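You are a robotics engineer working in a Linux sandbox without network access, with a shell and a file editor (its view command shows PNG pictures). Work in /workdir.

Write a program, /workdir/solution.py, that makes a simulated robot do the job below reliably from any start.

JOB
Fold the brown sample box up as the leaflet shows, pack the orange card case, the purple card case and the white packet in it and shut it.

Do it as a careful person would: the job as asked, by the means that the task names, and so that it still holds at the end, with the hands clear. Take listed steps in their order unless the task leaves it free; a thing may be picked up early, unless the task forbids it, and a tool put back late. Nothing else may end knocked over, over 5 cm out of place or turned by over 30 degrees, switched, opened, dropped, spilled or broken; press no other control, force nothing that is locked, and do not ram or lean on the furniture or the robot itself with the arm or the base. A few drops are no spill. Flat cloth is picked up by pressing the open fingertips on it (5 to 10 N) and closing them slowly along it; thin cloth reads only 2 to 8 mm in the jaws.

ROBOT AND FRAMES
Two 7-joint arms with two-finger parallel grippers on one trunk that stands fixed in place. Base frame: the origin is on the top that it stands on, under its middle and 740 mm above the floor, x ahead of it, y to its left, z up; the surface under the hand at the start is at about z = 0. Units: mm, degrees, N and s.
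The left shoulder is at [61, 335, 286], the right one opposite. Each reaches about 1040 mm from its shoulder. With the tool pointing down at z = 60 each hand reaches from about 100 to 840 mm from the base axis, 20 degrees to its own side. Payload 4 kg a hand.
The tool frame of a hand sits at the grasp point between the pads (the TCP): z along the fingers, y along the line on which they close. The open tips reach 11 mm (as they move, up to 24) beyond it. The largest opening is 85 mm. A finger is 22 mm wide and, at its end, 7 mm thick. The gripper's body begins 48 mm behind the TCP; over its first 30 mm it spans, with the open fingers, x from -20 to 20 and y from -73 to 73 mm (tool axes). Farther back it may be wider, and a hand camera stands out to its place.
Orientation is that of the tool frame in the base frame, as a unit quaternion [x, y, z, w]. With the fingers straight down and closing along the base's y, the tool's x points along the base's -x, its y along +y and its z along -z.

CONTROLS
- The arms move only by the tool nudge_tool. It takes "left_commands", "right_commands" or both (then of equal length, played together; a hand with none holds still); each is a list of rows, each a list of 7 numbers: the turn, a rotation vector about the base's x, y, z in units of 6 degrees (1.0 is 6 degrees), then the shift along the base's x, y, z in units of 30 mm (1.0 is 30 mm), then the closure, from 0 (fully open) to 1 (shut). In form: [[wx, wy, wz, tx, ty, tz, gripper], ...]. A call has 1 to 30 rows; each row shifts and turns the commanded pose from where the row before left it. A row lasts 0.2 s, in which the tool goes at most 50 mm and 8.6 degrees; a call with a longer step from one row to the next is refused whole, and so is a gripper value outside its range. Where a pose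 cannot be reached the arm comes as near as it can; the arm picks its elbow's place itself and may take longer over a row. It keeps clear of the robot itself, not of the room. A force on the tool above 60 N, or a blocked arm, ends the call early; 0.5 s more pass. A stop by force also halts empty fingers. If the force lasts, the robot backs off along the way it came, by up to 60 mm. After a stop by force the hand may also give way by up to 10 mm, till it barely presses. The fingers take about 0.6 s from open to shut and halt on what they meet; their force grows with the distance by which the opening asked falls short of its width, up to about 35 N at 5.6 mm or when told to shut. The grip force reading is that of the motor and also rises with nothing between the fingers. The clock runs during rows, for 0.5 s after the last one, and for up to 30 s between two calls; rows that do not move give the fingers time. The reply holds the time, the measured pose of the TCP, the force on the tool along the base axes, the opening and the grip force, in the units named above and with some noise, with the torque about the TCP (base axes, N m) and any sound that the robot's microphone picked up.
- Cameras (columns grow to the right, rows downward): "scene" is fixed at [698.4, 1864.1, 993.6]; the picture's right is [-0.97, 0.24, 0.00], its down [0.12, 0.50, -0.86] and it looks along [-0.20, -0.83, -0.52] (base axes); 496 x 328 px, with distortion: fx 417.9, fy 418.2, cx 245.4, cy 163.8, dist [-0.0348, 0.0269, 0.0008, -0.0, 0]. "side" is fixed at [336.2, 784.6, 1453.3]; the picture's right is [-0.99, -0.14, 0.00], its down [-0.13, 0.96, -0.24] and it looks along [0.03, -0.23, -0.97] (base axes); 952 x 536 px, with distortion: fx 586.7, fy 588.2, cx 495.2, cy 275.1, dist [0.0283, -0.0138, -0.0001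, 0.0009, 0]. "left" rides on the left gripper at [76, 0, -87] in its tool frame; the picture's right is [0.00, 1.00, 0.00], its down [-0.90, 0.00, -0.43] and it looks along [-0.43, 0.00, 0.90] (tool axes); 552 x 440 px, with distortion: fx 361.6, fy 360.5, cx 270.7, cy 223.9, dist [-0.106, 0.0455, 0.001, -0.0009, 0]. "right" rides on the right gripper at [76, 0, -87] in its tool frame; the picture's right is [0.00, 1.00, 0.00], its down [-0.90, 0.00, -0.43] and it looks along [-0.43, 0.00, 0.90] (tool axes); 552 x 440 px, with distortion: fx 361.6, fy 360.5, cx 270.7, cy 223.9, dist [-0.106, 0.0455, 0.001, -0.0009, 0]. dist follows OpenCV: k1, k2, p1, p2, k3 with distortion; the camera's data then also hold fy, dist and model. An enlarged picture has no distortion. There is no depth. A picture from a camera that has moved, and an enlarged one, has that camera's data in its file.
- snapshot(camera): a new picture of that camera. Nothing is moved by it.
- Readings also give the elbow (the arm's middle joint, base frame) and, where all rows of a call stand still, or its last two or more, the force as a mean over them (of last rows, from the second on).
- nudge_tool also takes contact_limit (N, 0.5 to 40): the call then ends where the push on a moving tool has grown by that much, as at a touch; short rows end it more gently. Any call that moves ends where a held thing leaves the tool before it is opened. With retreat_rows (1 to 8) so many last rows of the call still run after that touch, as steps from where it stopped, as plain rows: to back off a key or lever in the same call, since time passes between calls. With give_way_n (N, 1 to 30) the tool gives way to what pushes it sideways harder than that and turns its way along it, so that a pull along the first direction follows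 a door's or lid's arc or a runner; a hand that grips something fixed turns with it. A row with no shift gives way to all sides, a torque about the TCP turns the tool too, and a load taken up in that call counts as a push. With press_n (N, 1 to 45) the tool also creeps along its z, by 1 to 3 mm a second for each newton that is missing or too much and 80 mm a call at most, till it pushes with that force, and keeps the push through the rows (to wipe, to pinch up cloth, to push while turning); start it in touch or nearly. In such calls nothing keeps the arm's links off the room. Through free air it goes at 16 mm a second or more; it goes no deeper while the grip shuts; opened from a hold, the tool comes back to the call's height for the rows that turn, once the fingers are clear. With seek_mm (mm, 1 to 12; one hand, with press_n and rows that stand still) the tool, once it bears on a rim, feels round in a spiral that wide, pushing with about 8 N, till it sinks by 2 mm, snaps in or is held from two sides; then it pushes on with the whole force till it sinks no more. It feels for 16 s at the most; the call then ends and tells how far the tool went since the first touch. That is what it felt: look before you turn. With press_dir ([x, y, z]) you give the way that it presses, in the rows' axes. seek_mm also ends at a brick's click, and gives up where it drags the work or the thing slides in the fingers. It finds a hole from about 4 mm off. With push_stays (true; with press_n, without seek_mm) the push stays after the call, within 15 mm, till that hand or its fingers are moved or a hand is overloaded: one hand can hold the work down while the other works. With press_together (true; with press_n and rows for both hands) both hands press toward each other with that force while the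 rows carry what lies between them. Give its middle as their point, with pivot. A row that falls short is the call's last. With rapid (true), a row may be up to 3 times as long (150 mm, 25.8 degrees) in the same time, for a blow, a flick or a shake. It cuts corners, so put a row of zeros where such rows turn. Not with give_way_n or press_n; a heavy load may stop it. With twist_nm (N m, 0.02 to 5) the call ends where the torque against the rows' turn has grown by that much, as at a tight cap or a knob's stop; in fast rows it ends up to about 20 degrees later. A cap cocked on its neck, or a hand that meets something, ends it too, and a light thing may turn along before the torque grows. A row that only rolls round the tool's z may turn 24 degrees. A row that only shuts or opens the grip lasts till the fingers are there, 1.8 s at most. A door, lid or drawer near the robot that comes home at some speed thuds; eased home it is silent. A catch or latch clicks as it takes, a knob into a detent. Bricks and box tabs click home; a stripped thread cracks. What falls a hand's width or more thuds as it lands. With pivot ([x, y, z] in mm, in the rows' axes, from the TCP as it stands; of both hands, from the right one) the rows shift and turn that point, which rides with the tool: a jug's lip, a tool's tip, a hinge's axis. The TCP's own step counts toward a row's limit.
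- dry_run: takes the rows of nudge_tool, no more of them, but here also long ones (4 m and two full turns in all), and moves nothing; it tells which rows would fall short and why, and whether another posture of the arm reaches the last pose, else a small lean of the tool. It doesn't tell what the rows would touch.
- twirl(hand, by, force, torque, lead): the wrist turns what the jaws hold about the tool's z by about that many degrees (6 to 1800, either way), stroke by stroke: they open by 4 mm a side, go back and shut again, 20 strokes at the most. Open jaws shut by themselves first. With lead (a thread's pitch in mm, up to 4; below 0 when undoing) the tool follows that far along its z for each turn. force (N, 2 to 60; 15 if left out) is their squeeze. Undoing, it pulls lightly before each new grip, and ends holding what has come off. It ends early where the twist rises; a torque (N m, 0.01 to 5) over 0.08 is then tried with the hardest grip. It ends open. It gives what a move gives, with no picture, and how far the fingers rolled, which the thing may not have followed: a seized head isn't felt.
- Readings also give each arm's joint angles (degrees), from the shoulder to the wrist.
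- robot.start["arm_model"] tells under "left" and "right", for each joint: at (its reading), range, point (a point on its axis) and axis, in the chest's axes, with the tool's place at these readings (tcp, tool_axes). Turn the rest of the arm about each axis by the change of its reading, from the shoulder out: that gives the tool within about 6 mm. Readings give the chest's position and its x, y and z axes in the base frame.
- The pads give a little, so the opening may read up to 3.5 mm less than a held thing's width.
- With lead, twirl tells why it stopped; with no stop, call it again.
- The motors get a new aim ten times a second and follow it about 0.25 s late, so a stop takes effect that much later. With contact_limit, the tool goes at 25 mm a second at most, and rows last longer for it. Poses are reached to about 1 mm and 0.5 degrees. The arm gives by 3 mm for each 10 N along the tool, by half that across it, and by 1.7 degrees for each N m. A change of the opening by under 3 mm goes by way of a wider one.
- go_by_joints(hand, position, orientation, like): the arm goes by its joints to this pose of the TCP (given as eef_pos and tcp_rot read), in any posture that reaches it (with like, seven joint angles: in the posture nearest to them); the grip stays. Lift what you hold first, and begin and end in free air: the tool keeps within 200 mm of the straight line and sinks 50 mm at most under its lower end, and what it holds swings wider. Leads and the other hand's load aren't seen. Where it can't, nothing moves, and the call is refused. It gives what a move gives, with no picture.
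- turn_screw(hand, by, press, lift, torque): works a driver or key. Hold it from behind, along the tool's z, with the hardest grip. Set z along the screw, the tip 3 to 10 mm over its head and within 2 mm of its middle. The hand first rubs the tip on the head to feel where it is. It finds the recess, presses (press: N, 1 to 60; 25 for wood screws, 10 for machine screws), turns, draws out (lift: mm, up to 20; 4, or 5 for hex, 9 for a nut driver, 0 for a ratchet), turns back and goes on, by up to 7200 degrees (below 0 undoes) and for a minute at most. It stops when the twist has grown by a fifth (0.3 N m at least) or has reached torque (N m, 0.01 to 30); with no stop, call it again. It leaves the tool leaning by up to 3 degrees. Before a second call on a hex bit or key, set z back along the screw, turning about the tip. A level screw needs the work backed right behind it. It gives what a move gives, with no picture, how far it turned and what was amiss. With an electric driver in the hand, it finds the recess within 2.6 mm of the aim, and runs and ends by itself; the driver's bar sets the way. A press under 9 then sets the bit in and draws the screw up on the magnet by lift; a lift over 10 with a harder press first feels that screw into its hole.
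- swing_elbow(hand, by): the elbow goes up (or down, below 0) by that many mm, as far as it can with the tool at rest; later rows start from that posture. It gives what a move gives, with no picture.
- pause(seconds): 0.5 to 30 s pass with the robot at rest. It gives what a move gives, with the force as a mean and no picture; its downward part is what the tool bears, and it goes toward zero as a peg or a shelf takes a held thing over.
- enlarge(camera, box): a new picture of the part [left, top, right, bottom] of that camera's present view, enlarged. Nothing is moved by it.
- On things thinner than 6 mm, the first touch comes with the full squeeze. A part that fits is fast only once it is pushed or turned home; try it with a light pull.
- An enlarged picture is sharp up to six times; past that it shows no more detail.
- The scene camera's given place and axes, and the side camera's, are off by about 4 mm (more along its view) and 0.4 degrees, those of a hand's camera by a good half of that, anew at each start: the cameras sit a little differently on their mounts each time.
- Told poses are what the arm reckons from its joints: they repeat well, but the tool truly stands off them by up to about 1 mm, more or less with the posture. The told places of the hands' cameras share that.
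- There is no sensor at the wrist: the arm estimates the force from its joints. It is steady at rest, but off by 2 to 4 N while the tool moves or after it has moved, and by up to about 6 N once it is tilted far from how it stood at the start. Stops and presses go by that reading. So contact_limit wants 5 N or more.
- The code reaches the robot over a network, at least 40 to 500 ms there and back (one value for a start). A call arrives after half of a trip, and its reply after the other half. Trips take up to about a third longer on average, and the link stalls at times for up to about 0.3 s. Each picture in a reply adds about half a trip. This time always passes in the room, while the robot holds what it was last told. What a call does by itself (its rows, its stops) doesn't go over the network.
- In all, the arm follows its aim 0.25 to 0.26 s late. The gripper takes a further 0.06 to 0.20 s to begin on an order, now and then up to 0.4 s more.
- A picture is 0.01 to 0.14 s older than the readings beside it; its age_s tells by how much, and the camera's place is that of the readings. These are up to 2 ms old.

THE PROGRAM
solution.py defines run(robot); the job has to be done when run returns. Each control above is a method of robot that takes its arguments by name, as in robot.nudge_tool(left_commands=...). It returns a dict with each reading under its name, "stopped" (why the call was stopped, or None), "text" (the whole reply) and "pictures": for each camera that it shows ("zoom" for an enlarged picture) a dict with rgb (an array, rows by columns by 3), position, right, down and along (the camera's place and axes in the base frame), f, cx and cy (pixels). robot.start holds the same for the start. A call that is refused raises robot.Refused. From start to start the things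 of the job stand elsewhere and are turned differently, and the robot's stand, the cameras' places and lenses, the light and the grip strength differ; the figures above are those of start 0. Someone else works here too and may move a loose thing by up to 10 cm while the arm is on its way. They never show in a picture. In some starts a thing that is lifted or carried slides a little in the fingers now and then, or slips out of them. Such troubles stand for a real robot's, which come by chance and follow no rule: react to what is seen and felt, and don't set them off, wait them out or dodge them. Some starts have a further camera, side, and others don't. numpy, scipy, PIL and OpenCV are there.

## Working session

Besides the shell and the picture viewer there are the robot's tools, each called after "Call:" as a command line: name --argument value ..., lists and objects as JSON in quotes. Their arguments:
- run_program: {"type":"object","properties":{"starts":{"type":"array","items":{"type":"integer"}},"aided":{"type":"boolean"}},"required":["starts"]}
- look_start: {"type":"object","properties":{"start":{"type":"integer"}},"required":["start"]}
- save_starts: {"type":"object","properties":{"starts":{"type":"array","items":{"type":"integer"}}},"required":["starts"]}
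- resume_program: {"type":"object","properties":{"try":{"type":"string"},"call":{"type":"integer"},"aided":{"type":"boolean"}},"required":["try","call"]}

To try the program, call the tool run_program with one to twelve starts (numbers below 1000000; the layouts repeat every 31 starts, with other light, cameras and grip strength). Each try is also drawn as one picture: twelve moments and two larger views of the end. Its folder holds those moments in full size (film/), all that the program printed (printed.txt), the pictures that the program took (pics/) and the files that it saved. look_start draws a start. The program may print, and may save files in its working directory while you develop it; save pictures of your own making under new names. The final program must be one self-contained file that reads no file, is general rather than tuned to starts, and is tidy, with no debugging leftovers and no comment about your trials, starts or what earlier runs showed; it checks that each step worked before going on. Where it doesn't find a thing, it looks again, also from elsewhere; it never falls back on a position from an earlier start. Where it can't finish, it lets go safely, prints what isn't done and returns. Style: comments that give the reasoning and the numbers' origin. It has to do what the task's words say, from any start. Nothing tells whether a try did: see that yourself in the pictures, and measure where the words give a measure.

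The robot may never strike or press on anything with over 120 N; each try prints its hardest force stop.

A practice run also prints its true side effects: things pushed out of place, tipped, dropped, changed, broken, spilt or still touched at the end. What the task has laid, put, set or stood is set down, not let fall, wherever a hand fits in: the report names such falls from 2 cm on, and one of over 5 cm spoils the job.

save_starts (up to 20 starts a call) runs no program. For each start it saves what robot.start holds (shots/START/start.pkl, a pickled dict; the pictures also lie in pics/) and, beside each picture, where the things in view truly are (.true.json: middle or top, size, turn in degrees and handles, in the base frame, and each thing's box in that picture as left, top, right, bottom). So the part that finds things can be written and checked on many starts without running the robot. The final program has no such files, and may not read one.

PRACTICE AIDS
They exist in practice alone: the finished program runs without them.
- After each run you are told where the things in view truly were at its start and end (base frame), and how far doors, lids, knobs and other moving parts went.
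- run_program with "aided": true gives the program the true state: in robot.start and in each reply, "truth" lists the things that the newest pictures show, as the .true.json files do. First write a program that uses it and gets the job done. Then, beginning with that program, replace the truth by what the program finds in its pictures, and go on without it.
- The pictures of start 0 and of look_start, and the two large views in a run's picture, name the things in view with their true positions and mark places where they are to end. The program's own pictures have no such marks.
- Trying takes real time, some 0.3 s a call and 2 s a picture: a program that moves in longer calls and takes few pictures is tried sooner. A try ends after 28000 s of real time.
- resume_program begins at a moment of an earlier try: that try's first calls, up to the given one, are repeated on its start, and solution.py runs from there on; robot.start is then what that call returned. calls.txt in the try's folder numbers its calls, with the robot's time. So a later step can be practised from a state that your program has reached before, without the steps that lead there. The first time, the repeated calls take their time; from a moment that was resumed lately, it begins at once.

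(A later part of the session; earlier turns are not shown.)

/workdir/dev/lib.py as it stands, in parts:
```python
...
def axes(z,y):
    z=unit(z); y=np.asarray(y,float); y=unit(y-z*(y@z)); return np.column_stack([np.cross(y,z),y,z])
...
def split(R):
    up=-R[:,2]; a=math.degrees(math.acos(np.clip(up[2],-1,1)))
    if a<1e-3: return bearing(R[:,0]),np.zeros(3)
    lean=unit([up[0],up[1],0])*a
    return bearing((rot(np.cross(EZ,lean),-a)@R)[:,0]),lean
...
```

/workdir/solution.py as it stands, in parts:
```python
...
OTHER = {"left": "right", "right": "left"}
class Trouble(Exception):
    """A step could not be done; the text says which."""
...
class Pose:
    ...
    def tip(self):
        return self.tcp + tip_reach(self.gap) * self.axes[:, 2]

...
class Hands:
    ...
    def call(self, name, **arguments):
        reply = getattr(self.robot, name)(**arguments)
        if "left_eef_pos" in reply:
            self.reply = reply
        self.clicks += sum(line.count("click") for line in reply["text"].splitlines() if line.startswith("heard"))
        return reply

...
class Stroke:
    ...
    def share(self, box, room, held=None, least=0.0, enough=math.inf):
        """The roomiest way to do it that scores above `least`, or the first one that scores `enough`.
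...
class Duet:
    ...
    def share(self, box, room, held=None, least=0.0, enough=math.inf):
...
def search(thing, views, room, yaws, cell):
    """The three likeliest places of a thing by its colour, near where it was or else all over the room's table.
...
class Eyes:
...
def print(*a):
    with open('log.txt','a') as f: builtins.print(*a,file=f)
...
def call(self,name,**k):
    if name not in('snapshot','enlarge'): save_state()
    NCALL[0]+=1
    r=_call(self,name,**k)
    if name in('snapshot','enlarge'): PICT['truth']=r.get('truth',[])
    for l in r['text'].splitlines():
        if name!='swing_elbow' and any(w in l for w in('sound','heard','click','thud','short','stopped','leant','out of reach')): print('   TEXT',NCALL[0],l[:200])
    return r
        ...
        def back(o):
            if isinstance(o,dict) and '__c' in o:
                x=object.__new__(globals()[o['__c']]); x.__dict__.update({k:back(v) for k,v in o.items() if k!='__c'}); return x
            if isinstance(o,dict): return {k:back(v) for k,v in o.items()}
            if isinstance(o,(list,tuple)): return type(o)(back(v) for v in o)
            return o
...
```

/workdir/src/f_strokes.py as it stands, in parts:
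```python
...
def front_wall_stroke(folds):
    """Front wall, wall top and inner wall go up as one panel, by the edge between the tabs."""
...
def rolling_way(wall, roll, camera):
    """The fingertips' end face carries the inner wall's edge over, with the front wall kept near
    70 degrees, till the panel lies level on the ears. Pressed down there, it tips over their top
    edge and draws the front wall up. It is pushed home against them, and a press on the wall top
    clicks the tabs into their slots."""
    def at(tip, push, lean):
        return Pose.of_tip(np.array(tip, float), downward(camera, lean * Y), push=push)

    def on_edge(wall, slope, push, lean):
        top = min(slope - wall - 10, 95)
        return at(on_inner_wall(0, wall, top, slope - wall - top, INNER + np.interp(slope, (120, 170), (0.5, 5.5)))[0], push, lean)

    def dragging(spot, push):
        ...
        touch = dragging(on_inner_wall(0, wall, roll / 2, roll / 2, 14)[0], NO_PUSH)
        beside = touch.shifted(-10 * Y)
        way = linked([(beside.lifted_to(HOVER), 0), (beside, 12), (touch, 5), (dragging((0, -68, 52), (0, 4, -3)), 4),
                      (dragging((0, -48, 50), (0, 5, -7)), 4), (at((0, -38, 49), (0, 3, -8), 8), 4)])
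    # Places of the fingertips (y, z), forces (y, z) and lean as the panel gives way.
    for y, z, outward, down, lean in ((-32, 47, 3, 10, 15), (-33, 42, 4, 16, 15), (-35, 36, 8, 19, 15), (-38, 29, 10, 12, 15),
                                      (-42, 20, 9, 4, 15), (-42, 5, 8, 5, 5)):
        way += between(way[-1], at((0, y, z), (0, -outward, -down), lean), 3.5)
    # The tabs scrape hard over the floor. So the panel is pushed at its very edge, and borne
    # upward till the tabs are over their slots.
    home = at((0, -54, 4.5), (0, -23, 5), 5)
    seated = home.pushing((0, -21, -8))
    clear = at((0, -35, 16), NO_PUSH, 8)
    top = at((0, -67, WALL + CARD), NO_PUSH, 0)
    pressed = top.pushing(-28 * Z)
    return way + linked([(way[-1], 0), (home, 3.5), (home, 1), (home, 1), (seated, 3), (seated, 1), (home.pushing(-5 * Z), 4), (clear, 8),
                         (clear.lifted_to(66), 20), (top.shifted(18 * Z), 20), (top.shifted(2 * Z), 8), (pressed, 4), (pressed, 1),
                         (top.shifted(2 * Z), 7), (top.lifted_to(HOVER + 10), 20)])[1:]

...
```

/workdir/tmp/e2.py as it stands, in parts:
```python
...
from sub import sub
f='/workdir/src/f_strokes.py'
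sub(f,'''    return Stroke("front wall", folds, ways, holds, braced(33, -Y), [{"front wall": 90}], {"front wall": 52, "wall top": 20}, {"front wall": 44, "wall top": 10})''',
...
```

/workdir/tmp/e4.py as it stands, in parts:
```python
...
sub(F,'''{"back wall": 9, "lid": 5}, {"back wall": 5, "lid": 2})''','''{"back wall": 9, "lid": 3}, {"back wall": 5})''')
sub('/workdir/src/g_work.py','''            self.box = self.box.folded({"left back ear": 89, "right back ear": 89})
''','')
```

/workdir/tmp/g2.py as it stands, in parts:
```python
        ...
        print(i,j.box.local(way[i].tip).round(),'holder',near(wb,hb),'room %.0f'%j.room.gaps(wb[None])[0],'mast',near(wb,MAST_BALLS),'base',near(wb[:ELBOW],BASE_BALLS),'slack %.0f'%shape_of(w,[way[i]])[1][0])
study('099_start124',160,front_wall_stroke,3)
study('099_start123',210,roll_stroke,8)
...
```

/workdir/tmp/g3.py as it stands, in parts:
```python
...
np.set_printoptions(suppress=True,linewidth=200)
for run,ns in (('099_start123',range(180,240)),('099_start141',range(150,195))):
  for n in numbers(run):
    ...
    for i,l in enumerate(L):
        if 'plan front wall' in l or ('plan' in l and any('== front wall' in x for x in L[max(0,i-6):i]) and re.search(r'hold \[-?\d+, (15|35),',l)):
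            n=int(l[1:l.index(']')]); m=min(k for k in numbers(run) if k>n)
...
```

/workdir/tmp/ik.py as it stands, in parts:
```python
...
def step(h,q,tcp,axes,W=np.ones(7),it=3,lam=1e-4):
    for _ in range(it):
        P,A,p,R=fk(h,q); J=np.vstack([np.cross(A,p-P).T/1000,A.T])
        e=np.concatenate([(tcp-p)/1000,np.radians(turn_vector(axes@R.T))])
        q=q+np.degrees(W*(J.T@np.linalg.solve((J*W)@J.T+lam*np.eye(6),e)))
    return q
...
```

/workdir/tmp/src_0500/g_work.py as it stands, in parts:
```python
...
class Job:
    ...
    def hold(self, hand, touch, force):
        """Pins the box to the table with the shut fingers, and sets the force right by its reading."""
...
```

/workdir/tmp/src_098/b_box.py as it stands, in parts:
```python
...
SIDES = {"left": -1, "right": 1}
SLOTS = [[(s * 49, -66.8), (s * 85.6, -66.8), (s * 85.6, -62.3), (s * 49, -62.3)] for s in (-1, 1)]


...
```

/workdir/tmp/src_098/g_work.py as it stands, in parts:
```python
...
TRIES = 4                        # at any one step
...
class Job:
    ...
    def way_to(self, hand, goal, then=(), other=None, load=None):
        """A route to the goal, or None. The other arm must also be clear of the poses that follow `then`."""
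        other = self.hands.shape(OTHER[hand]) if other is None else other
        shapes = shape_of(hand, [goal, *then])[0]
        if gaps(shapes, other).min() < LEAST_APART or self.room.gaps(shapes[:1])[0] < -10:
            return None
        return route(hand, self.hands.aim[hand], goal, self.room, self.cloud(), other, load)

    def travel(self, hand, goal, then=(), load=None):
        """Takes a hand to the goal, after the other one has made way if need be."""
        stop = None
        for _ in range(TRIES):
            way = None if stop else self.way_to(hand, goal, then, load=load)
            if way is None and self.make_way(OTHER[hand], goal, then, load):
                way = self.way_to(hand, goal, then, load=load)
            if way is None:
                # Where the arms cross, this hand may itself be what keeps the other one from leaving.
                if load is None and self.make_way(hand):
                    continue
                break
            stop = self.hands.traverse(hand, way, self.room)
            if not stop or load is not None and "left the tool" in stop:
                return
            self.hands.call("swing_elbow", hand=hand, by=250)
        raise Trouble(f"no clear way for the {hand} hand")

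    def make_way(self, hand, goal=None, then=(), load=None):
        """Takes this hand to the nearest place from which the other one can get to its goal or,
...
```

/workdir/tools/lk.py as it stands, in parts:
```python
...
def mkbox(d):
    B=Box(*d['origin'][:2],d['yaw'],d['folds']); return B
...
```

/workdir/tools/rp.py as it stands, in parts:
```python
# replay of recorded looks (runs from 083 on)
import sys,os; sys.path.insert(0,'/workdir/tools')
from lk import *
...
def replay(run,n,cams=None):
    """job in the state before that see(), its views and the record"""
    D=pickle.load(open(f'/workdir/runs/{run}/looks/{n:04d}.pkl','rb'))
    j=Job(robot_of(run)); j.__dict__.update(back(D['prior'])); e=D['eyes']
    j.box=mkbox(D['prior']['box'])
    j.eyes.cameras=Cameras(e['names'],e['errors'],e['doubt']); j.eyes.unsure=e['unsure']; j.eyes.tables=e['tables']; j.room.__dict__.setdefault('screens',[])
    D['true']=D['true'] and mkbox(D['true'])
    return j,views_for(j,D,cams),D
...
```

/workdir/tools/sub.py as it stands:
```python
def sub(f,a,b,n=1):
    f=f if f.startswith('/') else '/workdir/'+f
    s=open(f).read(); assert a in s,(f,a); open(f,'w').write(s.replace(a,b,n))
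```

```bash
cd /workdir; cat src/i_room.py src/j_fit.py src/k_eyes.py
```

```text
# ---------------------------------------------------------------- finding the room

ROOM = "the leaflet"
LEAFLET_HALF_WIDTH, LEAFLET_DEPTH, LEAFLET_RUN, LEAFLET_HEIGHT = 210.0, 193.0, 135.0, 265.0


def best_run(values):
    """The stretch of a sequence with the largest sum."""
    sums = np.concatenate([[0], np.cumsum(values)])
    end = np.argmax(sums - np.minimum.accumulate(sums))
    return np.argmin(sums[:end + 1]), end


def find_table(views):
    """The rectangle that holds the most blue and the least floor and wall. Returns its edges as
    rows of outward normal and offset, the two long ones first, or None."""
    cell = 8.0
    ticks = np.arange(-1500, 1500, cell)
    blue, beyond = 0, 0
    for view in views:
        # Card, paper and the robot may hide the table; they speak neither for nor against it.
        things = cv2.dilate((view.shows[BOX] | view.white | (view.hidden > 0)).astype(np.uint8), np.ones((5, 5), np.uint8)) > 0
        pixels = view.pixels(grid(ticks, ticks))
        blue = np.maximum(blue, view.sample(view.blue & (view.hidden == 0), pixels))
        beyond = np.maximum(beyond, view.sample(~view.blue & ~things, pixels))
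    if blue.sum() * cell ** 2 < 1e5:
        return None
    evidence = np.where(blue > 0.5, 1.0, -0.02 - beyond).astype(np.float32)

    def fit(yaw):
        middle = -ticks[0] / cell
        turned = cv2.warpAffine(evidence, cv2.getRotationMatrix2D((middle, middle), yaw, 1), evidence.shape, borderValue=-0.02)
        rows = best_run(np.maximum(turned, 0).sum(1) - 10)
        for _ in range(3):
            columns = best_run(turned[slice(*rows)].sum(0))
            rows = best_run(turned[:, slice(*columns)].sum(1))
        (left, right), (low, high) = (ticks[0] + (np.array(run) - 0.5) * cell for run in (columns, rows))
        edges = np.column_stack([level(yaw + np.array([0, 180, 90, 270])), [right, -left, high, -low]])
        return turned[slice(*rows), slice(*columns)].sum(), edges if right - left < high - low else edges[[2, 3, 0, 1]]

    return max(map(fit, np.arange(0, 90, 0.75)), key=lambda result: result[0])[1]


def find_leaflet(views, table):
    """The leaflet is a white, printed board that leans back. Its frame: origin at the middle of
    its lower edge, y to the back. Returns the frame and how well it fits (0 to 1)."""
    def board(xs, ups):
        return np.array([(x * LEAFLET_HALF_WIDTH, up * LEAFLET_RUN, up * LEAFLET_HEIGHT) for x in xs for up in ups])

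    inside = board(np.linspace(-0.94, 0.94, 9), np.linspace(0.04, 0.96, 6))
    around = np.vstack([board((-1.08, 1.08), np.linspace(0.1, 0.9, 6)), board(np.linspace(-0.9, 0.9, 9), (1.08,)),
                        [(x, -15, 0) for x in np.linspace(-190, 190, 9)]])
    papers = []
    for view in views:
        reach = max(3, round(75 * view.focus[0] / np.linalg.norm(view.position)))
        closed = cv2.morphologyEx(view.white.astype(np.uint8), cv2.MORPH_CLOSE, cv2.getStructuringElement(cv2.MORPH_ELLIPSE, (reach, reach)))
        printed = cv2.dilate((view.shows[BOX] & (closed > 0)).astype(np.uint8), np.ones((2 * reach, 2 * reach), np.uint8))
        papers.append((2.0 * (closed & printed) - 1) * (1 - view.hidden))

    def fit(places):
        frames = turn(np.outer(places[:, 2], Z))
        points = (places * (1, 1, 0))[:, None] + np.vstack([inside, around]) @ frames.transpose(0, 2, 1)
        total = 0
        for view, paper in zip(views, papers):
            values = view.sample(paper, view.pixels(points))
            squarely = dot(unit(view.position - points[:, 0]), frames @ unit((0, -LEAFLET_HEIGHT, LEAFLET_RUN)))
            in_front = np.clip(squarely / 0.4, 0, 1)
            total = total + in_front * (2 * values[:, :len(inside)].mean(1) - values[:, len(inside):].mean(1)) / 3
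        return total / len(views)

    # It stands toward the back of the table and is read from the front, whichever edge that is.
    spots = grid(*[np.arange(-1300, 1300, 20)] * 2).reshape(-1, 3)
    depths = table[:, 3] - spots @ table[:, :3].T
    places = np.vstack([spots[(depths.min(1) > 0) & (depths[:, edge] < 400)] + (0, 0, bearing(table[edge]) - 90 + askew)
                        for edge in (0, 1) for askew in range(-48, 49, 8)])
    best = places[fit(places).argmax()]
    for step in (12, 6, 3):
        places = best + np.stack(np.meshgrid(*[np.arange(-2, 3)] * 3), axis=-1).reshape(-1, 3) * (step, step, step / 4)
        best = places[fit(places).argmax()]
    return Frame(*best), fit(best[None])[0]


def leaflet_solid(frame):
    slope = unit((0, -LEAFLET_HEIGHT, LEAFLET_RUN))
    faces = [(X, LEAFLET_HALF_WIDTH), (-X, LEAFLET_HALF_WIDTH), (Y, LEAFLET_DEPTH), (Z, LEAFLET_HEIGHT), (slope, 0), (-Y, 0)]
    return np.array([[*(frame.axes @ normal), offset + frame.axes @ normal @ frame.origin] for normal, offset in faces])


def find_room(views):
    """The table with the wall behind it and the leaflet on it, and whether all of that is sure."""
    table = find_table(views)
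    if table is None:
        raise Trouble("the table is not in view")
    frame, quality = find_leaflet(views, table)
    wall = max(table[:2], key=lambda edge: edge[:3] @ frame.axes[:, 1])
    wedge = [(-12, 0), (LEAFLET_RUN, LEAFLET_HEIGHT + 15), (LEAFLET_DEPTH, 0)]
    corners = frame.point([(s * (LEAFLET_HALF_WIDTH + 15), y, z) for s in (-1, 1) for y, z in wedge])
    return Room(table, [-wall[None] + (0, 0, 0, 10), leaflet_solid(frame)], [corners]), quality > 0.25


# ---------------------------------------------------------------- matching a thing's edges to the pictures

class Slabs:
    """The build of a thing as flat slabs of one thickness, with points all along their rims."""

    def __init__(self, outlines, thickness, spacing):
        self.thickness = thickness
        rim, self.sides = [], np.tile((0.0, 0.0, 1.0), (len(outlines), 8, 1))
        for slab, outline in enumerate(outlines):
            corners = np.array(outline, np.float32)
            corners = corners if cv2.contourArea(corners, oriented=True) > 0 else corners[::-1]
            for a, b in zip(corners, np.roll(corners, -1, axis=0)):
                count = round(np.linalg.norm(b - a) / spacing)
                rim += [(slab, *(a + (b - a) * (i + 0.5) / count), *unit((b[1] - a[1], a[0] - b[0]))) for i in range(count)]
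            hull = cv2.convexHull(corners)[:, 0]
            normals = unit((np.roll(hull, -1, axis=0) - hull)[:, ::-1] * (1, -1))
            self.sides[slab, :len(hull)] = np.column_stack([normals, dot(normals, hull)])
        rim = np.array(rim)
        self.slab, self.flat, self.outward = rim[:, 0].astype(int), rim[:, 1:3], rim[:, 3:]
        # A rim is a cut unless a neighbour goes on from it across a crease.
        self.cut = ~self.covers((self.flat + 1.5 * self.outward)[None]).any(axis=0)

    def covers(self, flat):
        """Whether each slab covers these points of its plane."""
        return np.all(flat @ self.sides[..., :2].transpose(0, 2, 1) <= self.sides[:, None, :, 2], axis=-1)


FLUTE = 6.4                      # mm from flute to flute on a cut
BUILDS = {BOX: Slabs([panel[3] for panel in PANELS.values()], CARD, 8.0)}
BUILDS.update({name: Slabs([both_halves([(x / 2, -y / 2), (x / 2, y / 2)])], z, 6.0) for name, (x, y, z) in SIZES.items()})


class Edges:
    """The points of a thing's rim that a view should show: outlines against the room, and, against other
    card, cuts that face upward and show their flutes. `levers` tell how far each point moves across
    its edge with each of the thing's numbers, and `camera_levers` with each of the camera's errors."""

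    def __init__(self, thing, view, slabs=None):
        build, eye = BUILDS[thing.name], view.position
        axes, origins = thing.placings
        faces = axes[build.slab, :, 2]
        points = origins[build.slab] + dot(axes[build.slab, :, :2], build.flat[:, None]) + build.thickness / 2 * faces
        seen = view.sample(view.hidden, view.pixels(points), 1.0) == 0
        keep = np.flatnonzero(seen if slabs is None else seen & slabs[build.slab])
        slab, points, faces = build.slab[keep], points[keep], faces[keep]
        outward = dot(axes[slab, :, :2], build.outward[keep, None])
        distance = np.linalg.norm(points - eye, axis=1)
        rays, along = (points - eye) / distance[:, None], np.cross(faces, outward)
        across = np.cross(along, rays)
        squarely = np.linalg.norm(across, axis=1)
        across = unit(across) * np.sign(dot(across, outward))[:, None]
        half = build.thickness / 2 * np.abs(dot(across, faces))         # of the rim's width as it is seen
        grain = distance / view.focus[0]                                # mm per pixel

        def behind(offset):
            """For each slab, how far behind the points it is met a little to their side; inf where it is not."""
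            start = np.einsum("mji,mj->mi", axes, eye - origins)[:, None]
            way = unit(points + offset[:, None] * across - eye) @ axes
            far = (build.thickness / 2 - start[..., 2]) / np.where(np.abs(way[..., 2]) < 1e-6, 1e-6, way[..., 2])
            return np.where(build.covers(start[..., :2] + far[..., None] * way[..., :2]) & (far > 0), far - distance, np.inf)

        inside = np.where(np.arange(len(axes))[:, None] == slab, np.inf, behind(-half - 2.5)).min(axis=0)
        beyond = np.minimum(behind(half + 1.5), behind(half + 5)).min(axis=0)
        cut = build.cut[keep] & (dot(outward, rays) < 0) & (thing.name == BOX)
        fluted = cut & (outward[:, 2] > 0.5) & (half > 0.6) & (grain < FLUTE / 3.5) & np.isfinite(beyond)
        keep = (squarely > 0.35) & (beyond > 4) & (inside > -4) & (np.isinf(beyond) | fluted)

        # A cut is half as brown as a face, so its edge is found near its middle; the shares are measured.
        # An item's side that lies in deep shade has lost its colour, which then ends at the top's rim.
        own, light = (view.sample(image, view.pixels(points)) for image in (view.shows[thing.name], view.light))
        shaded = (thing.name != BOX) & (dot(outward, rays) < 0) & (own < 0.5) & (light < -0.3)
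        self.points = (points + (half * np.select([fluted, cut, shaded], [-0.45, 0.25 * (outward[:, 2] > 0.5), -1], 1))[:, None] * across)[keep]
        self.view, self.name, self.slab, self.fluted = view, thing.name, slab[keep], fluted[keep]
        self.across, self.along, self.grain = across[keep], along[keep], grain[keep]
        # Where the rims of several slabs coincide, they share the one edge that is there.
        together = cdist(*[unit(self.points - eye)] * 2) * distance[keep, None] < 4.5
        self.weight = squarely[keep] / np.count_nonzero(together @ np.eye(len(axes))[self.slab], axis=1)
        self.levers = dot(thing.motions(self.points, self.slab), self.across[:, None])
        turning = np.radians(np.cross(self.points - eye, self.across))
        self.camera_levers = -np.hstack([self.across @ view.axes.T, turning @ view.axes.T])

    def used_up(self):
        """The view with these edges hidden."""
        view = self.view.without([])
        ends = view.pixels(self.points[:, None] + 4 * np.stack([self.along, -self.along], axis=1))
        cv2.polylines(view.hidden, list(np.round(ends * 8).astype(np.int32)), False, 1, shift=3)
        return view

    def measure(self, reach):
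        """For each point, how far out the picture has its edge (nan if not within `reach`), and whether that can be told."""
        view, reach = self.view, np.minimum(reach + self.grain, 30)
        offsets = np.maximum(reach / 14, np.maximum(0.6 * self.grain, 0.5))[:, None] * np.arange(-19, 20)

        def pixels(which, taps):
            return view.pixels((self.points[:, None] + offsets[..., None] * self.across[:, None])[which, :, None]
                               + taps[:, None] * self.along[which, None, None])

        def mean(profiles, first, last):
            """At each place of the profiles, the mean from so many steps before it to so many after it."""
            return np.mean([profiles[:, 5 + step:offsets.shape[1] - 5 + step] for step in range(first, last + 1)], axis=0)

        lines = pixels(slice(None), np.array([-2.2, 0, 2.2]))
        own, tint, blocked = (view.sample(image, lines, rest).mean(axis=2) for image, rest in ((view.shows[self.name], 0), (view.tint, 0), (view.hidden, 1)))
        tint, blocked = tint if self.name == BOX else own, mean(blocked, -4, 4) > 0
        scores = (mean(tint, -2, -1) - mean(tint, 1, 2)) * (mean(own, -5, -2) > 0.4) * (mean(own, 3, 5) < 0.4)
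        if self.fluted.any():
            phases = np.arange(-3.5, 4) / 4
            ripple = np.abs(view.sample(view.light, pixels(self.fluted, FLUTE * phases)) @ np.exp(2j * np.pi * phases)) / 4
            scores[self.fluted] = (mean(ripple, -1, 1) - np.minimum(mean(ripple, -5, -5), mean(ripple, 5, 5))) * (mean(own, -5, 5) > 0.4)[self.fluted]
        offsets, scores = offsets[:, 5:-5], np.maximum(scores, 0) * ~blocked
        best = np.argmax(scores * np.exp(-(offsets / reach[:, None]) ** 2), axis=1)[:, None]
        peak = np.take_along_axis(scores, best, axis=1)
        around = np.maximum(scores - 0.5 * peak, 0) * (np.abs(np.arange(scores.shape[1]) - best) <= 3)
        found = (around * offsets).sum(axis=1) / np.maximum(around.sum(axis=1), 1e-9)
        return np.where((peak[:, 0] > 0.07) & (np.abs(found) < reach), found, np.nan), ~blocked[:, scores.shape[1] // 2]


class Support:
    """For each slab of a thing, how many points of its rim the views could show (`asked`) and how many they bear
    out (`matched`). `slack` is how far off each of the thing's numbers may be."""

    def __init__(self, thing, views, slabs=None, slack=0.0):
        self.matched, self.asked = np.zeros((2, len(thing.placings[0])))
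        for view in views:
            edges = Edges(thing, view, slabs)
            if len(edges.slab):
                reach = 2.0 + (np.abs(edges.levers) * slack).sum(axis=1)
                found, told = edges.measure(reach)
                np.add.at(self.matched, edges.slab, edges.weight * told * np.nan_to_num(1 - 0.5 * (found / (reach + edges.grain)) ** 2))
                np.add.at(self.asked, edges.slab, edges.weight * told)
        # Of the right edges about 9 in 10 are found, and of wrong ones 1 in 5.
        self.merit = self.matched.sum() - 0.5 * self.asked.sum()
        self.share = self.matched.sum() / max(self.asked.sum(), 1e-9)


def search(thing, views, room, yaws, cell):
    """The three likeliest places of a thing by its colour, near where it was or else all over the room's table.
    The views are laid over each other on level planes at the thing's heights, and the thing is tried on these."""
    if thing.name == BOX:
        tests = [(thing.local(thing.cloud()), 1)]
    else:
        # An item's top has the colour, and what lies round it has not.
        top, ring = grid(np.linspace(-0.42, 0.42, 4), np.linspace(-0.44, 0.44, 6)).reshape(-1, 3) + Z, level(np.arange(0, 360, 20))
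        tests = [(top * thing.size, 1), (ring / np.abs(ring).max(axis=1)[:, None] * (thing.size / 2 + 20) + thing.size * Z / 2, -1)]
    middle, reach = (np.zeros(2), 1000) if room else (thing.origin, 150)
    rim = math.ceil(max(np.linalg.norm(points, axis=1).max() for points, _ in tests) / cell)
    count = 2 * math.ceil(reach / cell) + 1
    ticks = (np.arange(count + 2 * rim) - count // 2 - rim) * cell
    plane = grid(middle[0] + ticks, middle[1] + ticks)
    places, evidence = plane[rim:-rim, rim:-rim], [view.evidence(thing.name) for view in views]

    @functools.cache
    def layer(number):
        return sum(view.sample(image, view.pixels(plane + (8 * number + 2) * Z)) for view, image in zip(views, evidence))

    def score(points, yaw):
        cells = np.round((Frame(0, 0, yaw, -2).point(points)) / (cell, cell, 8)).astype(int) + (rim, rim, 0)
        return sum(layer(z)[y:y + count, x:x + count] for x, y, z in cells.tolist()) / len(points)

    scores = np.array([np.min([sign * score(points, yaw) for points, sign in tests], axis=0) for yaw in yaws])
    best, found = scores.max(axis=0) - (10 * (np.minimum(-outside(places, room.table), room.floor_gaps(places)) < 20) if room else 0), []
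    for _ in range(3):
        row, column = np.unravel_index(best.argmax(), best.shape)
        found.append(thing.at(*places[row, column, :2], yaws[scores[:, row, column].argmax()]))
        best[np.linalg.norm(places - places[row, column], axis=-1) < 45] = -np.inf
    return found


class Cameras:
    """What is known of how the cameras sit off their told places: six errors each, and their covariance."""

    def __init__(self, names, errors=None, doubt=None):
        self.names = list(names)
        self.errors = np.zeros(6 * len(self.names)) if errors is None else errors
        # The task's figures: 4 mm (more along the view) and 0.4 degrees, and a good half of that on the hands.
        self.usual = np.concatenate([np.array([4, 4, 7, 0.4, 0.4, 0.4]) * (0.5 if name in HANDS else 1) for name in self.names])
        self.doubt = np.diag(self.usual ** 2) if doubt is None else doubt

    def part(self, name):
        return 6 * self.names.index(name) + np.arange(6)

    def correct(self, views):
        for view in views:
            view.correct(self.errors[self.part(view.camera)])

    def spread_out(self):
        """Between two looks the errors are let drift a little, since told poses are not quite true either."""
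        return Cameras(self.names, self.errors, self.doubt + np.diag((0.04 * self.usual) ** 2))

    def fit(self, thing, spread, views):
        """Fits a thing, whose numbers are known to within `spread`, and the cameras to the edges in the
        views, in rounds of ever shorter reach. Returns the thing, its new spread and the cameras."""
        count = len(spread)
        prior = block_diag(np.diag(spread ** 2), self.doubt)
        firmness, step, known = np.linalg.inv(prior), np.zeros(len(prior)), 0 * prior
        for narrowing in (1, 0.3, 0.06, 0.01):
            guess, rows = thing.stepped(step[:count]), []
            Cameras(self.names, self.errors + step[count:]).correct(views)
            for view in views:
                edges = Edges(guess, view)
                levers = np.zeros((len(edges.points), len(prior)))
                levers[:, :count], levers[:, count + self.part(view.camera)] = edges.levers, edges.camera_levers
                reach = 2 + 2.5 * np.sqrt(dot(levers @ (narrowing * prior + known), levers))
                rows.append(np.column_stack([edges.measure(reach)[0], reach, 0.5 + 0.4 * edges.grain, edges.weight, levers]))
            rows = np.vstack(rows)
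            rows = rows[np.isfinite(rows[:, 0])]
            (found, reach, noise, weight), levers = rows[:, :4].T, rows[:, 4:]
            wanted = found + levers @ step
            for tolerance in (0.5, 0.25, 0.12, 0, 0):
                # Neighbours along an edge share their errors, so five of them count as one.
                trust = weight / (5 * noise ** 2) / (1 + ((wanted - levers @ step) / (2 * noise + tolerance * reach)) ** 2) ** 2
                known = np.linalg.inv(firmness + (levers.T * trust) @ levers)
                step = known @ (levers.T @ (trust * wanted))
        cameras = Cameras(self.names, self.errors + step[count:], known[count:, count:])
        cameras.correct(views)
        return thing.stepped(step[:count]), np.sqrt(np.diag(known)[:count]), cameras


# ---------------------------------------------------------------- keeping track of the things

CREASES = list(PANELS)
ANY_YAW = np.arange(0, 360, 4)
FEW_POINTS = 12                  # of an item's rim; fewer tell nothing
Fit = collections.namedtuple("Fit", "thing spread cameras support")


def better(*fits):
    return max(filter(None, fits), key=lambda fit: fit.support.merit)


class Eyes:
    """Takes pictures and finds the box, its folds and the items in them."""

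    def __init__(self, hands):
        self.hands = hands
        self.whole = hands.robot.start["pictures"]
        self.tables = {camera: table_colour(picture) for camera, picture in self.whole.items()}
        self.cameras = Cameras(self.whole)
        self.unsure = np.zeros(len(CREASES))        # how far each fold may be off, in degrees

    def view(self, camera, picture):
        view = View(camera, picture, self.tables[camera])
        self.cameras.correct([view])
        view.hide_balls(np.vstack([MAST_BALLS, BASE_BALLS] + [self.hands.shape(hand)[GRIPPER * (hand == camera):] for hand in HANDS]))
        if camera in HANDS:
            view.hide_fingers(self.hands.measured(camera))
        return view

    def take(self, points=None):
        """A view from each camera. Those that stand fixed are enlarged round the points, if there are any."""
        self.cameras = self.cameras.spread_out()
        views = []
        for camera, whole in self.whole.items():
            if camera in HANDS or points is None:
                picture = self.hands.call("snapshot", camera=camera)["pictures"][camera]
            else:
                frame = View(camera, whole, self.tables[camera])
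                pixels, margin = frame.pixels(points), 50 * frame.focus[0] / np.linalg.norm(frame.position - points.mean(axis=0))
                box = [*np.clip(pixels.min(axis=0) - margin, 0, frame.size - 40), *np.clip(pixels.max(axis=0) + margin, 40, frame.size)]
                picture = self.hands.call("enlarge", camera=camera, box=[int(value) for value in box])["pictures"]["zoom"]
            views.append(self.view(camera, picture))
        return views

    def fit(self, thing, spread, views):
        thing, spread, cameras = self.cameras.fit(thing, np.array(spread, float), views)
        return Fit(thing, spread, cameras, Support(thing, views))

    def sweep(self, box, crease, views, fresh):
        """The box with one crease at the angle that the edges of all that hangs on it speak for most. The other
        panels' edges are spoken for. A crease that is not freshly folded moves only to where it is plainly seen."""
        number, now = CREASES.index(crease), box.folds[crease]
        views = [Edges(box, view, ~HANGS_ON[:, number]).used_up() for view in views]
        slack = np.zeros(3 + len(CREASES))
        slack[3 + number] = 3.0
        angles = np.array([now, *range(-54 if "ear" in crease else 0, 157 if "side" in crease else 115, 6)])
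        merits = np.array([Support(box.folded({crease: angle}), views, HANGS_ON[:, number], slack).merit for angle in angles])
        merits -= np.minimum(np.abs(angles - now) / 10, 2)
        return box.folded({crease: angles[merits.argmax()]}) if fresh or merits.max() > 1 else box

    def find_box(self, views, guesses, folded, items, room=None):
        """The box as the views show it, or None. The first of the `guesses` is the likeliest; the creases
        named in `folded` may be at any angle, and the others only creep. With `room`, it may lie anywhere."""
        views = [view.without(item.corners(3) for item in items) for view in views]
        box, loose = guesses[0], np.isin(CREASES, list(folded))
        creep = [0.4 if abs(angle) < 2 else 3.0 if crease in ("floor", "back wall", "lid") else 1.5 for crease, angle in box.folds.items()]
        folding = np.where(loose, 7.0, np.minimum(np.hypot(self.unsure, creep), 7.0))
        if box.rolled() and "inner wall" not in folded:
            box, folding = box.folded(SQUARED), np.where(np.isin(CREASES, list(SQUARED)), 0.7, folding)

        # First its place, by the panels that have not moved; someone may have pushed it by 100 mm.
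        best = None if room else self.fit(box, [5, 5, 2, *folding], views)
        steady = ~HANGS_ON[:, loose].any(axis=1)
        if room or best.support.matched[steady].sum() < 0.65 * best.support.asked[steady].sum() + 3:
            self.cameras.correct(views)
            places = search(box, views, room, ANY_YAW, 10) if room else search(box, views, None, box.yaw + np.arange(-45, 46, 3), 6)
            best = better(best, *(self.fit(place, [15, 15, 3, *folding], views) for place in places))

        # Then the folds: the fresh ones, and those that the pictures deny, since a finger may
        # have brushed them. The other guesses are tried if the first one is not borne out.
        for number, guess in enumerate(guesses):
            denied = (best.support.asked > 5) & (best.support.matched < 0.5 * best.support.asked)
            if number == 1 and not denied.any() and all(abs(best.thing.folds[crease] - box.folds[crease]) < 20 for crease in folded):
                break
            best.cameras.correct(views)
            guess = guess.at(*best.thing.origin[:2], best.thing.yaw) if number else best.thing
            swept = loose | denied & (folding > 1)
            for crease in itertools.compress(CREASES, swept):
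                guess = self.sweep(guess, crease, views, crease in folded)
            if guess.folds != best.thing.folds:
                rival = self.fit(guess, [3, 3, 1, *np.where(swept, 7.0, folding)], views)
                best = rival if rival.support.merit > best.support.merit + 4 * bool(number) else best

        if best.support.asked.sum() < 25 or best.support.share < 0.6 or np.hypot(*best.spread[:2]) + 150 * math.radians(best.spread[2]) > 12:
            return None
        self.cameras, self.unsure = best.cameras, best.spread[3:]
        return best.thing

    def find_item(self, views, item, box, room=None):
        """An item as the views show it: as it was if they do not show its place, and None if it is not to be found."""
        def unblocked(view):
            """The panels whose plane lies between the camera and the item may hide it."""
            (axes, origins), middle = box.placings, item.origin + item.size[2] / 2 * Z
            in_front = dot(view.position - origins, axes[:, :, 2]) * dot(middle - origins, axes[:, :, 2]) < 0
            return view.without(map(box.outline, itertools.compress(PANELS, in_front)))

        self.cameras.correct(views)
        here = None if room else self.fit(item, [4, 4, 4], list(map(unblocked, views)))
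        if here and here.support.asked.sum() < FEW_POINTS:
            return item
        if here and here.support.share > 0.6:
            return here.thing
        there = better(*(self.fit(place, [6, 6, 8], views) for place in search(item, views, room, np.arange(0, 180, 12), 8 if room else 5)))
        if there.support.matched.sum() > FEW_POINTS and there.support.share > 0.7:
            return there.thing
        return item if here and here.support.share > 0.4 else None

    def check_item(self, views, item):
        """A carried item as it is seen, or as it should be if the views do not tell."""
        fit = self.fit(item, [5, 5, 3], views)
        return fit.thing if fit.support.asked.sum() > FEW_POINTS and fit.support.share > 0.6 else item


def overhang(box, views):
    """How many points of the box's outline have more card a few mm beyond them."""
    count = 0
    for view in views:
        edges = Edges(box, view)
        beyond = view.pixels(edges.points + (4 + edges.grain)[:, None] * edges.across)
        count += (edges.weight * ~edges.fluted) @ view.sample(view.shows[BOX] & (view.hidden == 0), beyond)
    return count
```

```bash
cd /workdir; cat > tmp/e3.py <<'E'
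import sys,re; sys.path.insert(0,'/workdir/tools')
from sub import sub
sub('/workdir/src/b_box.py','''SLOTS = [[(s * 49, -66.8), (s * 85.6, -66.8), (s * 85.6, -62.3), (s * 49, -62.3)] for s in (-1, 1)]
''','')
sub('/workdir/src/g_work.py','''        stop = None
        for _ in range(TRIES):
            way = None if stop else self.way_to(hand, goal, then, load=load)
''','''        for _ in range(TRIES):
            way = self.way_to(hand, goal, then, load=load)
''')
sub('/workdir/src/g_work.py','''            self.hands.call("swing_elbow", hand=hand, by=250)
        raise Trouble(f"no clear way''','''            # The robot wants more room between its arms than was reckoned.
            self.make_way(OTHER[hand])
            self.hands.call("swing_elbow", hand=hand, by=250)
        raise Trouble(f"no clear way''')
f='/workdir/src/f_strokes.py'
sub(f,'''    # The tabs scrape hard over the floor. So the panel is pushed at its very edge, and borne
    # upward till the tabs are over their slots.
''','''    # The tabs scrape hard over the floor. So the panel is pushed at its very edge and borne upward till the
    # tabs are over their slots. They are drawn down into these before the push ends, or it would spring back.
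''')
sub(f,'''    edge and draws the front wall up. It is pushed home against them, and a press on the wall top
    clicks the tabs into their slots."""''','''    edge and draws the front wall up. It is pushed home against them, and a press on the wall top
    clicks the tabs into their slots. `roll` is the sum of the wall top's and the inner wall's folds."""''')
E
python3 tmp/e3.py
cat > mk.py <<'E'
# the final solution.py, from src/ alone
import re
DOC='''"""Folds the brown sample box as the leaflet shows, packs the two card cases and the packet, and shuts it.

The box is modelled as panels joined by creases, and the model is fitted to the edges in all cameras'
pictures before and after every step. For each fold one hand pins the card to the table while the other
one's shut fingers push a panel past its angle, since card springs back. Which hand does what, and where
the box has to lie for that, is planned with a model of the arms, the wall and the leaflet.

The parts, in order: geometry; the box; the arms; moving the hands; reading the pictures; the strokes
and their planning; the job itself. Units are mm, degrees and N throughout.
"""
'''
ORDER='a_geometry b_box c_arm d_hands h_view i_room j_fit k_eyes e_plan f_strokes f_tmove g_work'.split()
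src=DOC+'\n\n\n'.join(open(f'/workdir/src/{n}.py').read().strip('\n') for n in ORDER)+'\n'
open('/workdir/solution.py','w').write(src)
E
python3 mk.py; python3 - <<'E'
import ast,re,collections
s=open('/workdir/solution.py').read(); t=ast.parse(s)
words=collections.Counter(re.findall(r'\w+',s))
for n in ast.walk(t):
    if isinstance(n,(ast.FunctionDef,ast.ClassDef)) and words[n.name]<2: print('unused',n.name)
    if isinstance(n,ast.Name) and isinstance(n.ctx,ast.Store) and words[n.id]<2: print('unused var',n.id)
    if isinstance(n,ast.Attribute) and isinstance(n.ctx,ast.Store) and len(re.findall(r'\.'+n.attr+r'\b',s))<2: print('unused attr',n.attr)
    if isinstance(n,ast.FunctionDef):
        used={x.id for x in ast.walk(n) if isinstance(x,ast.Name) and isinstance(x.ctx,ast.Load)}
        for a in n.args.args:
            if a.arg not in used and a.arg not in('self','_','cls'): print('unused arg',n.name,a.arg)
        for x in ast.walk(n):
            if isinstance(x,ast.Name) and isinstance(x.ctx,ast.Store) and x.id not in used and x.id!='_': print('unused local',n.name,x.id)
for m in('collections','copy','functools','itertools','math','block_diag','cdist'): print(m,words[m],end='; ')
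print(len(s.splitlines()),max(map(len,s.splitlines())), sum(len(l)>150 for l in s.splitlines()))
print([l for l in s.splitlines() if re.search(r'trial|start \d|earlier run|debug|truth|open\(',l)])
exec(s)
E
cat > tmp/g4.py <<'E'
import sys; sys.path.insert(0,'/workdir/tools')
from rp import *
import glob,re
for run,n in (('099_start124',148),('092_start66',0),('092_start116',0),('092_start110',0),('099_start141',0)):
    L=open(f'/workdir/runs/{run}/log.txt').read().splitlines()
    l=next(l for i,l in enumerate(L) if 'plan' in l and re.search(r'hold \[-?\d+, (15|35),',l)); n=int(l[1:l.index(']')])
    j,V,D=replay(run,n); j.box=mkbox(D['after']['box']); p=front_wall_stroke(j.box.folds).share(j.box,j.room)
    print(run,l[:90],'->',round(p.score),p.worker,p.hold and (p.hold.tip.round(),p.hold.axes[:,2].round(2)))
E
timeout 100 python3 tmp/g4.py; ls tmp/*.py | tr '\n' ' '
```

```text
unused arg share held
unused arg share held
collections 2; copy 4; functools 12; itertools 11; math 21; block_diag 2; cdist 2; 2498 157 3
['            # At rest in free air the reading is the truth; later rows are steps from it.', '                self.reopen()', '    def reopen(self):']
099_start124 [160]    plan front wall 12 worker left cam -5 hold [-70, 15, 6] z[0.17, 0.17, -0.97] cpu  -> 11 right (array([70., 35.,  6.]), array([-0.17, -0.17, -0.97]))
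092_start66 [141]    plan front wall 31 worker left cam -175 hold [70, 15, 6] z[-0.24, 0.0, -0.97] cpu -> 30 right (array([70., 35.,  6.]), array([-0.  , -0.24, -0.97]))
092_start116 [145]    plan front wall 31 worker left cam -175 hold [70, 15, 6] z[-0.24, 0.0, -0.97] cpu -> 30 right (array([70., 35.,  6.]), array([-0.  , -0.24, -0.97]))
092_start110 [135]    plan front wall 26 worker left cam -175 hold [70, 35, 6] z[-0.17, 0.17, -0.97] cp -> 24 left (array([-70.,  35.,   9.]), array([ 0.33, -0.33, -0.88]))
099_start141 [150]    plan front wall 26 worker left cam -175 hold [70, 35, 6] z[-0.17, 0.17, -0.97] cp -> 25 left (array([-70.,  35.,   9.]), array([ 0.33, -0.33, -0.88]))
tmp/c1.py tmp/c10.py tmp/c11.py tmp/c2.py tmp/c3.py tmp/c4.py tmp/c5.py tmp/c6.py tmp/c7.py tmp/c8.py tmp/c9.py tmp/col.py tmp/d1.py tmp/d2.py tmp/d3.py tmp/dev_old.py tmp/dry.py tmp/e1.py tmp/e2.py tmp/e2b.py tmp/e3.py tmp/e4.py tmp/e5.py tmp/elb.py tmp/g1.py tmp/g2.py tmp/g3.py tmp/g4.py tmp/ik.py tmp/ik2.py tmp/lk.py tmp/meas.py tmp/ov.py tmp/p1.py tmp/p2.py tmp/p3.py tmp/p4.py tmp/p5.py tmp/p6.py tmp/p7.py tmp/rooms.py tmp/sm.py tmp/st.py tmp/t1.py tmp/t10.py tmp/t11.py tmp/t2.py tmp/t3.py tmp/t3b.py tmp/t4.py tmp/t5.py tmp/t6.py tmp/t7.py tmp/t8.py tmp/t9.py tmp/v1.py tmp/v10.py tmp/v11.py tmp/v12.py tmp/v13.py tmp/v14.py tmp/v15.py tmp/v16.py tmp/v17.py tmp/v18.py tmp/v2.py tmp/v3.py tmp/v4.py tmp/v5.py tmp/v6.py tmp/v7.py tmp/v8.py tmp/v9.py tmp/vw.py 
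```

```bash
cd /workdir && python3 mk.py && wc -l solution.py && timeout 60 python3 -c "import ast;ast.parse(open('solution.py').read());print('ok')" && cp solution.py tmp/solution_final1.py && cp -r src tmp/src_final1
```

```text
2498 solution.py
ok
```

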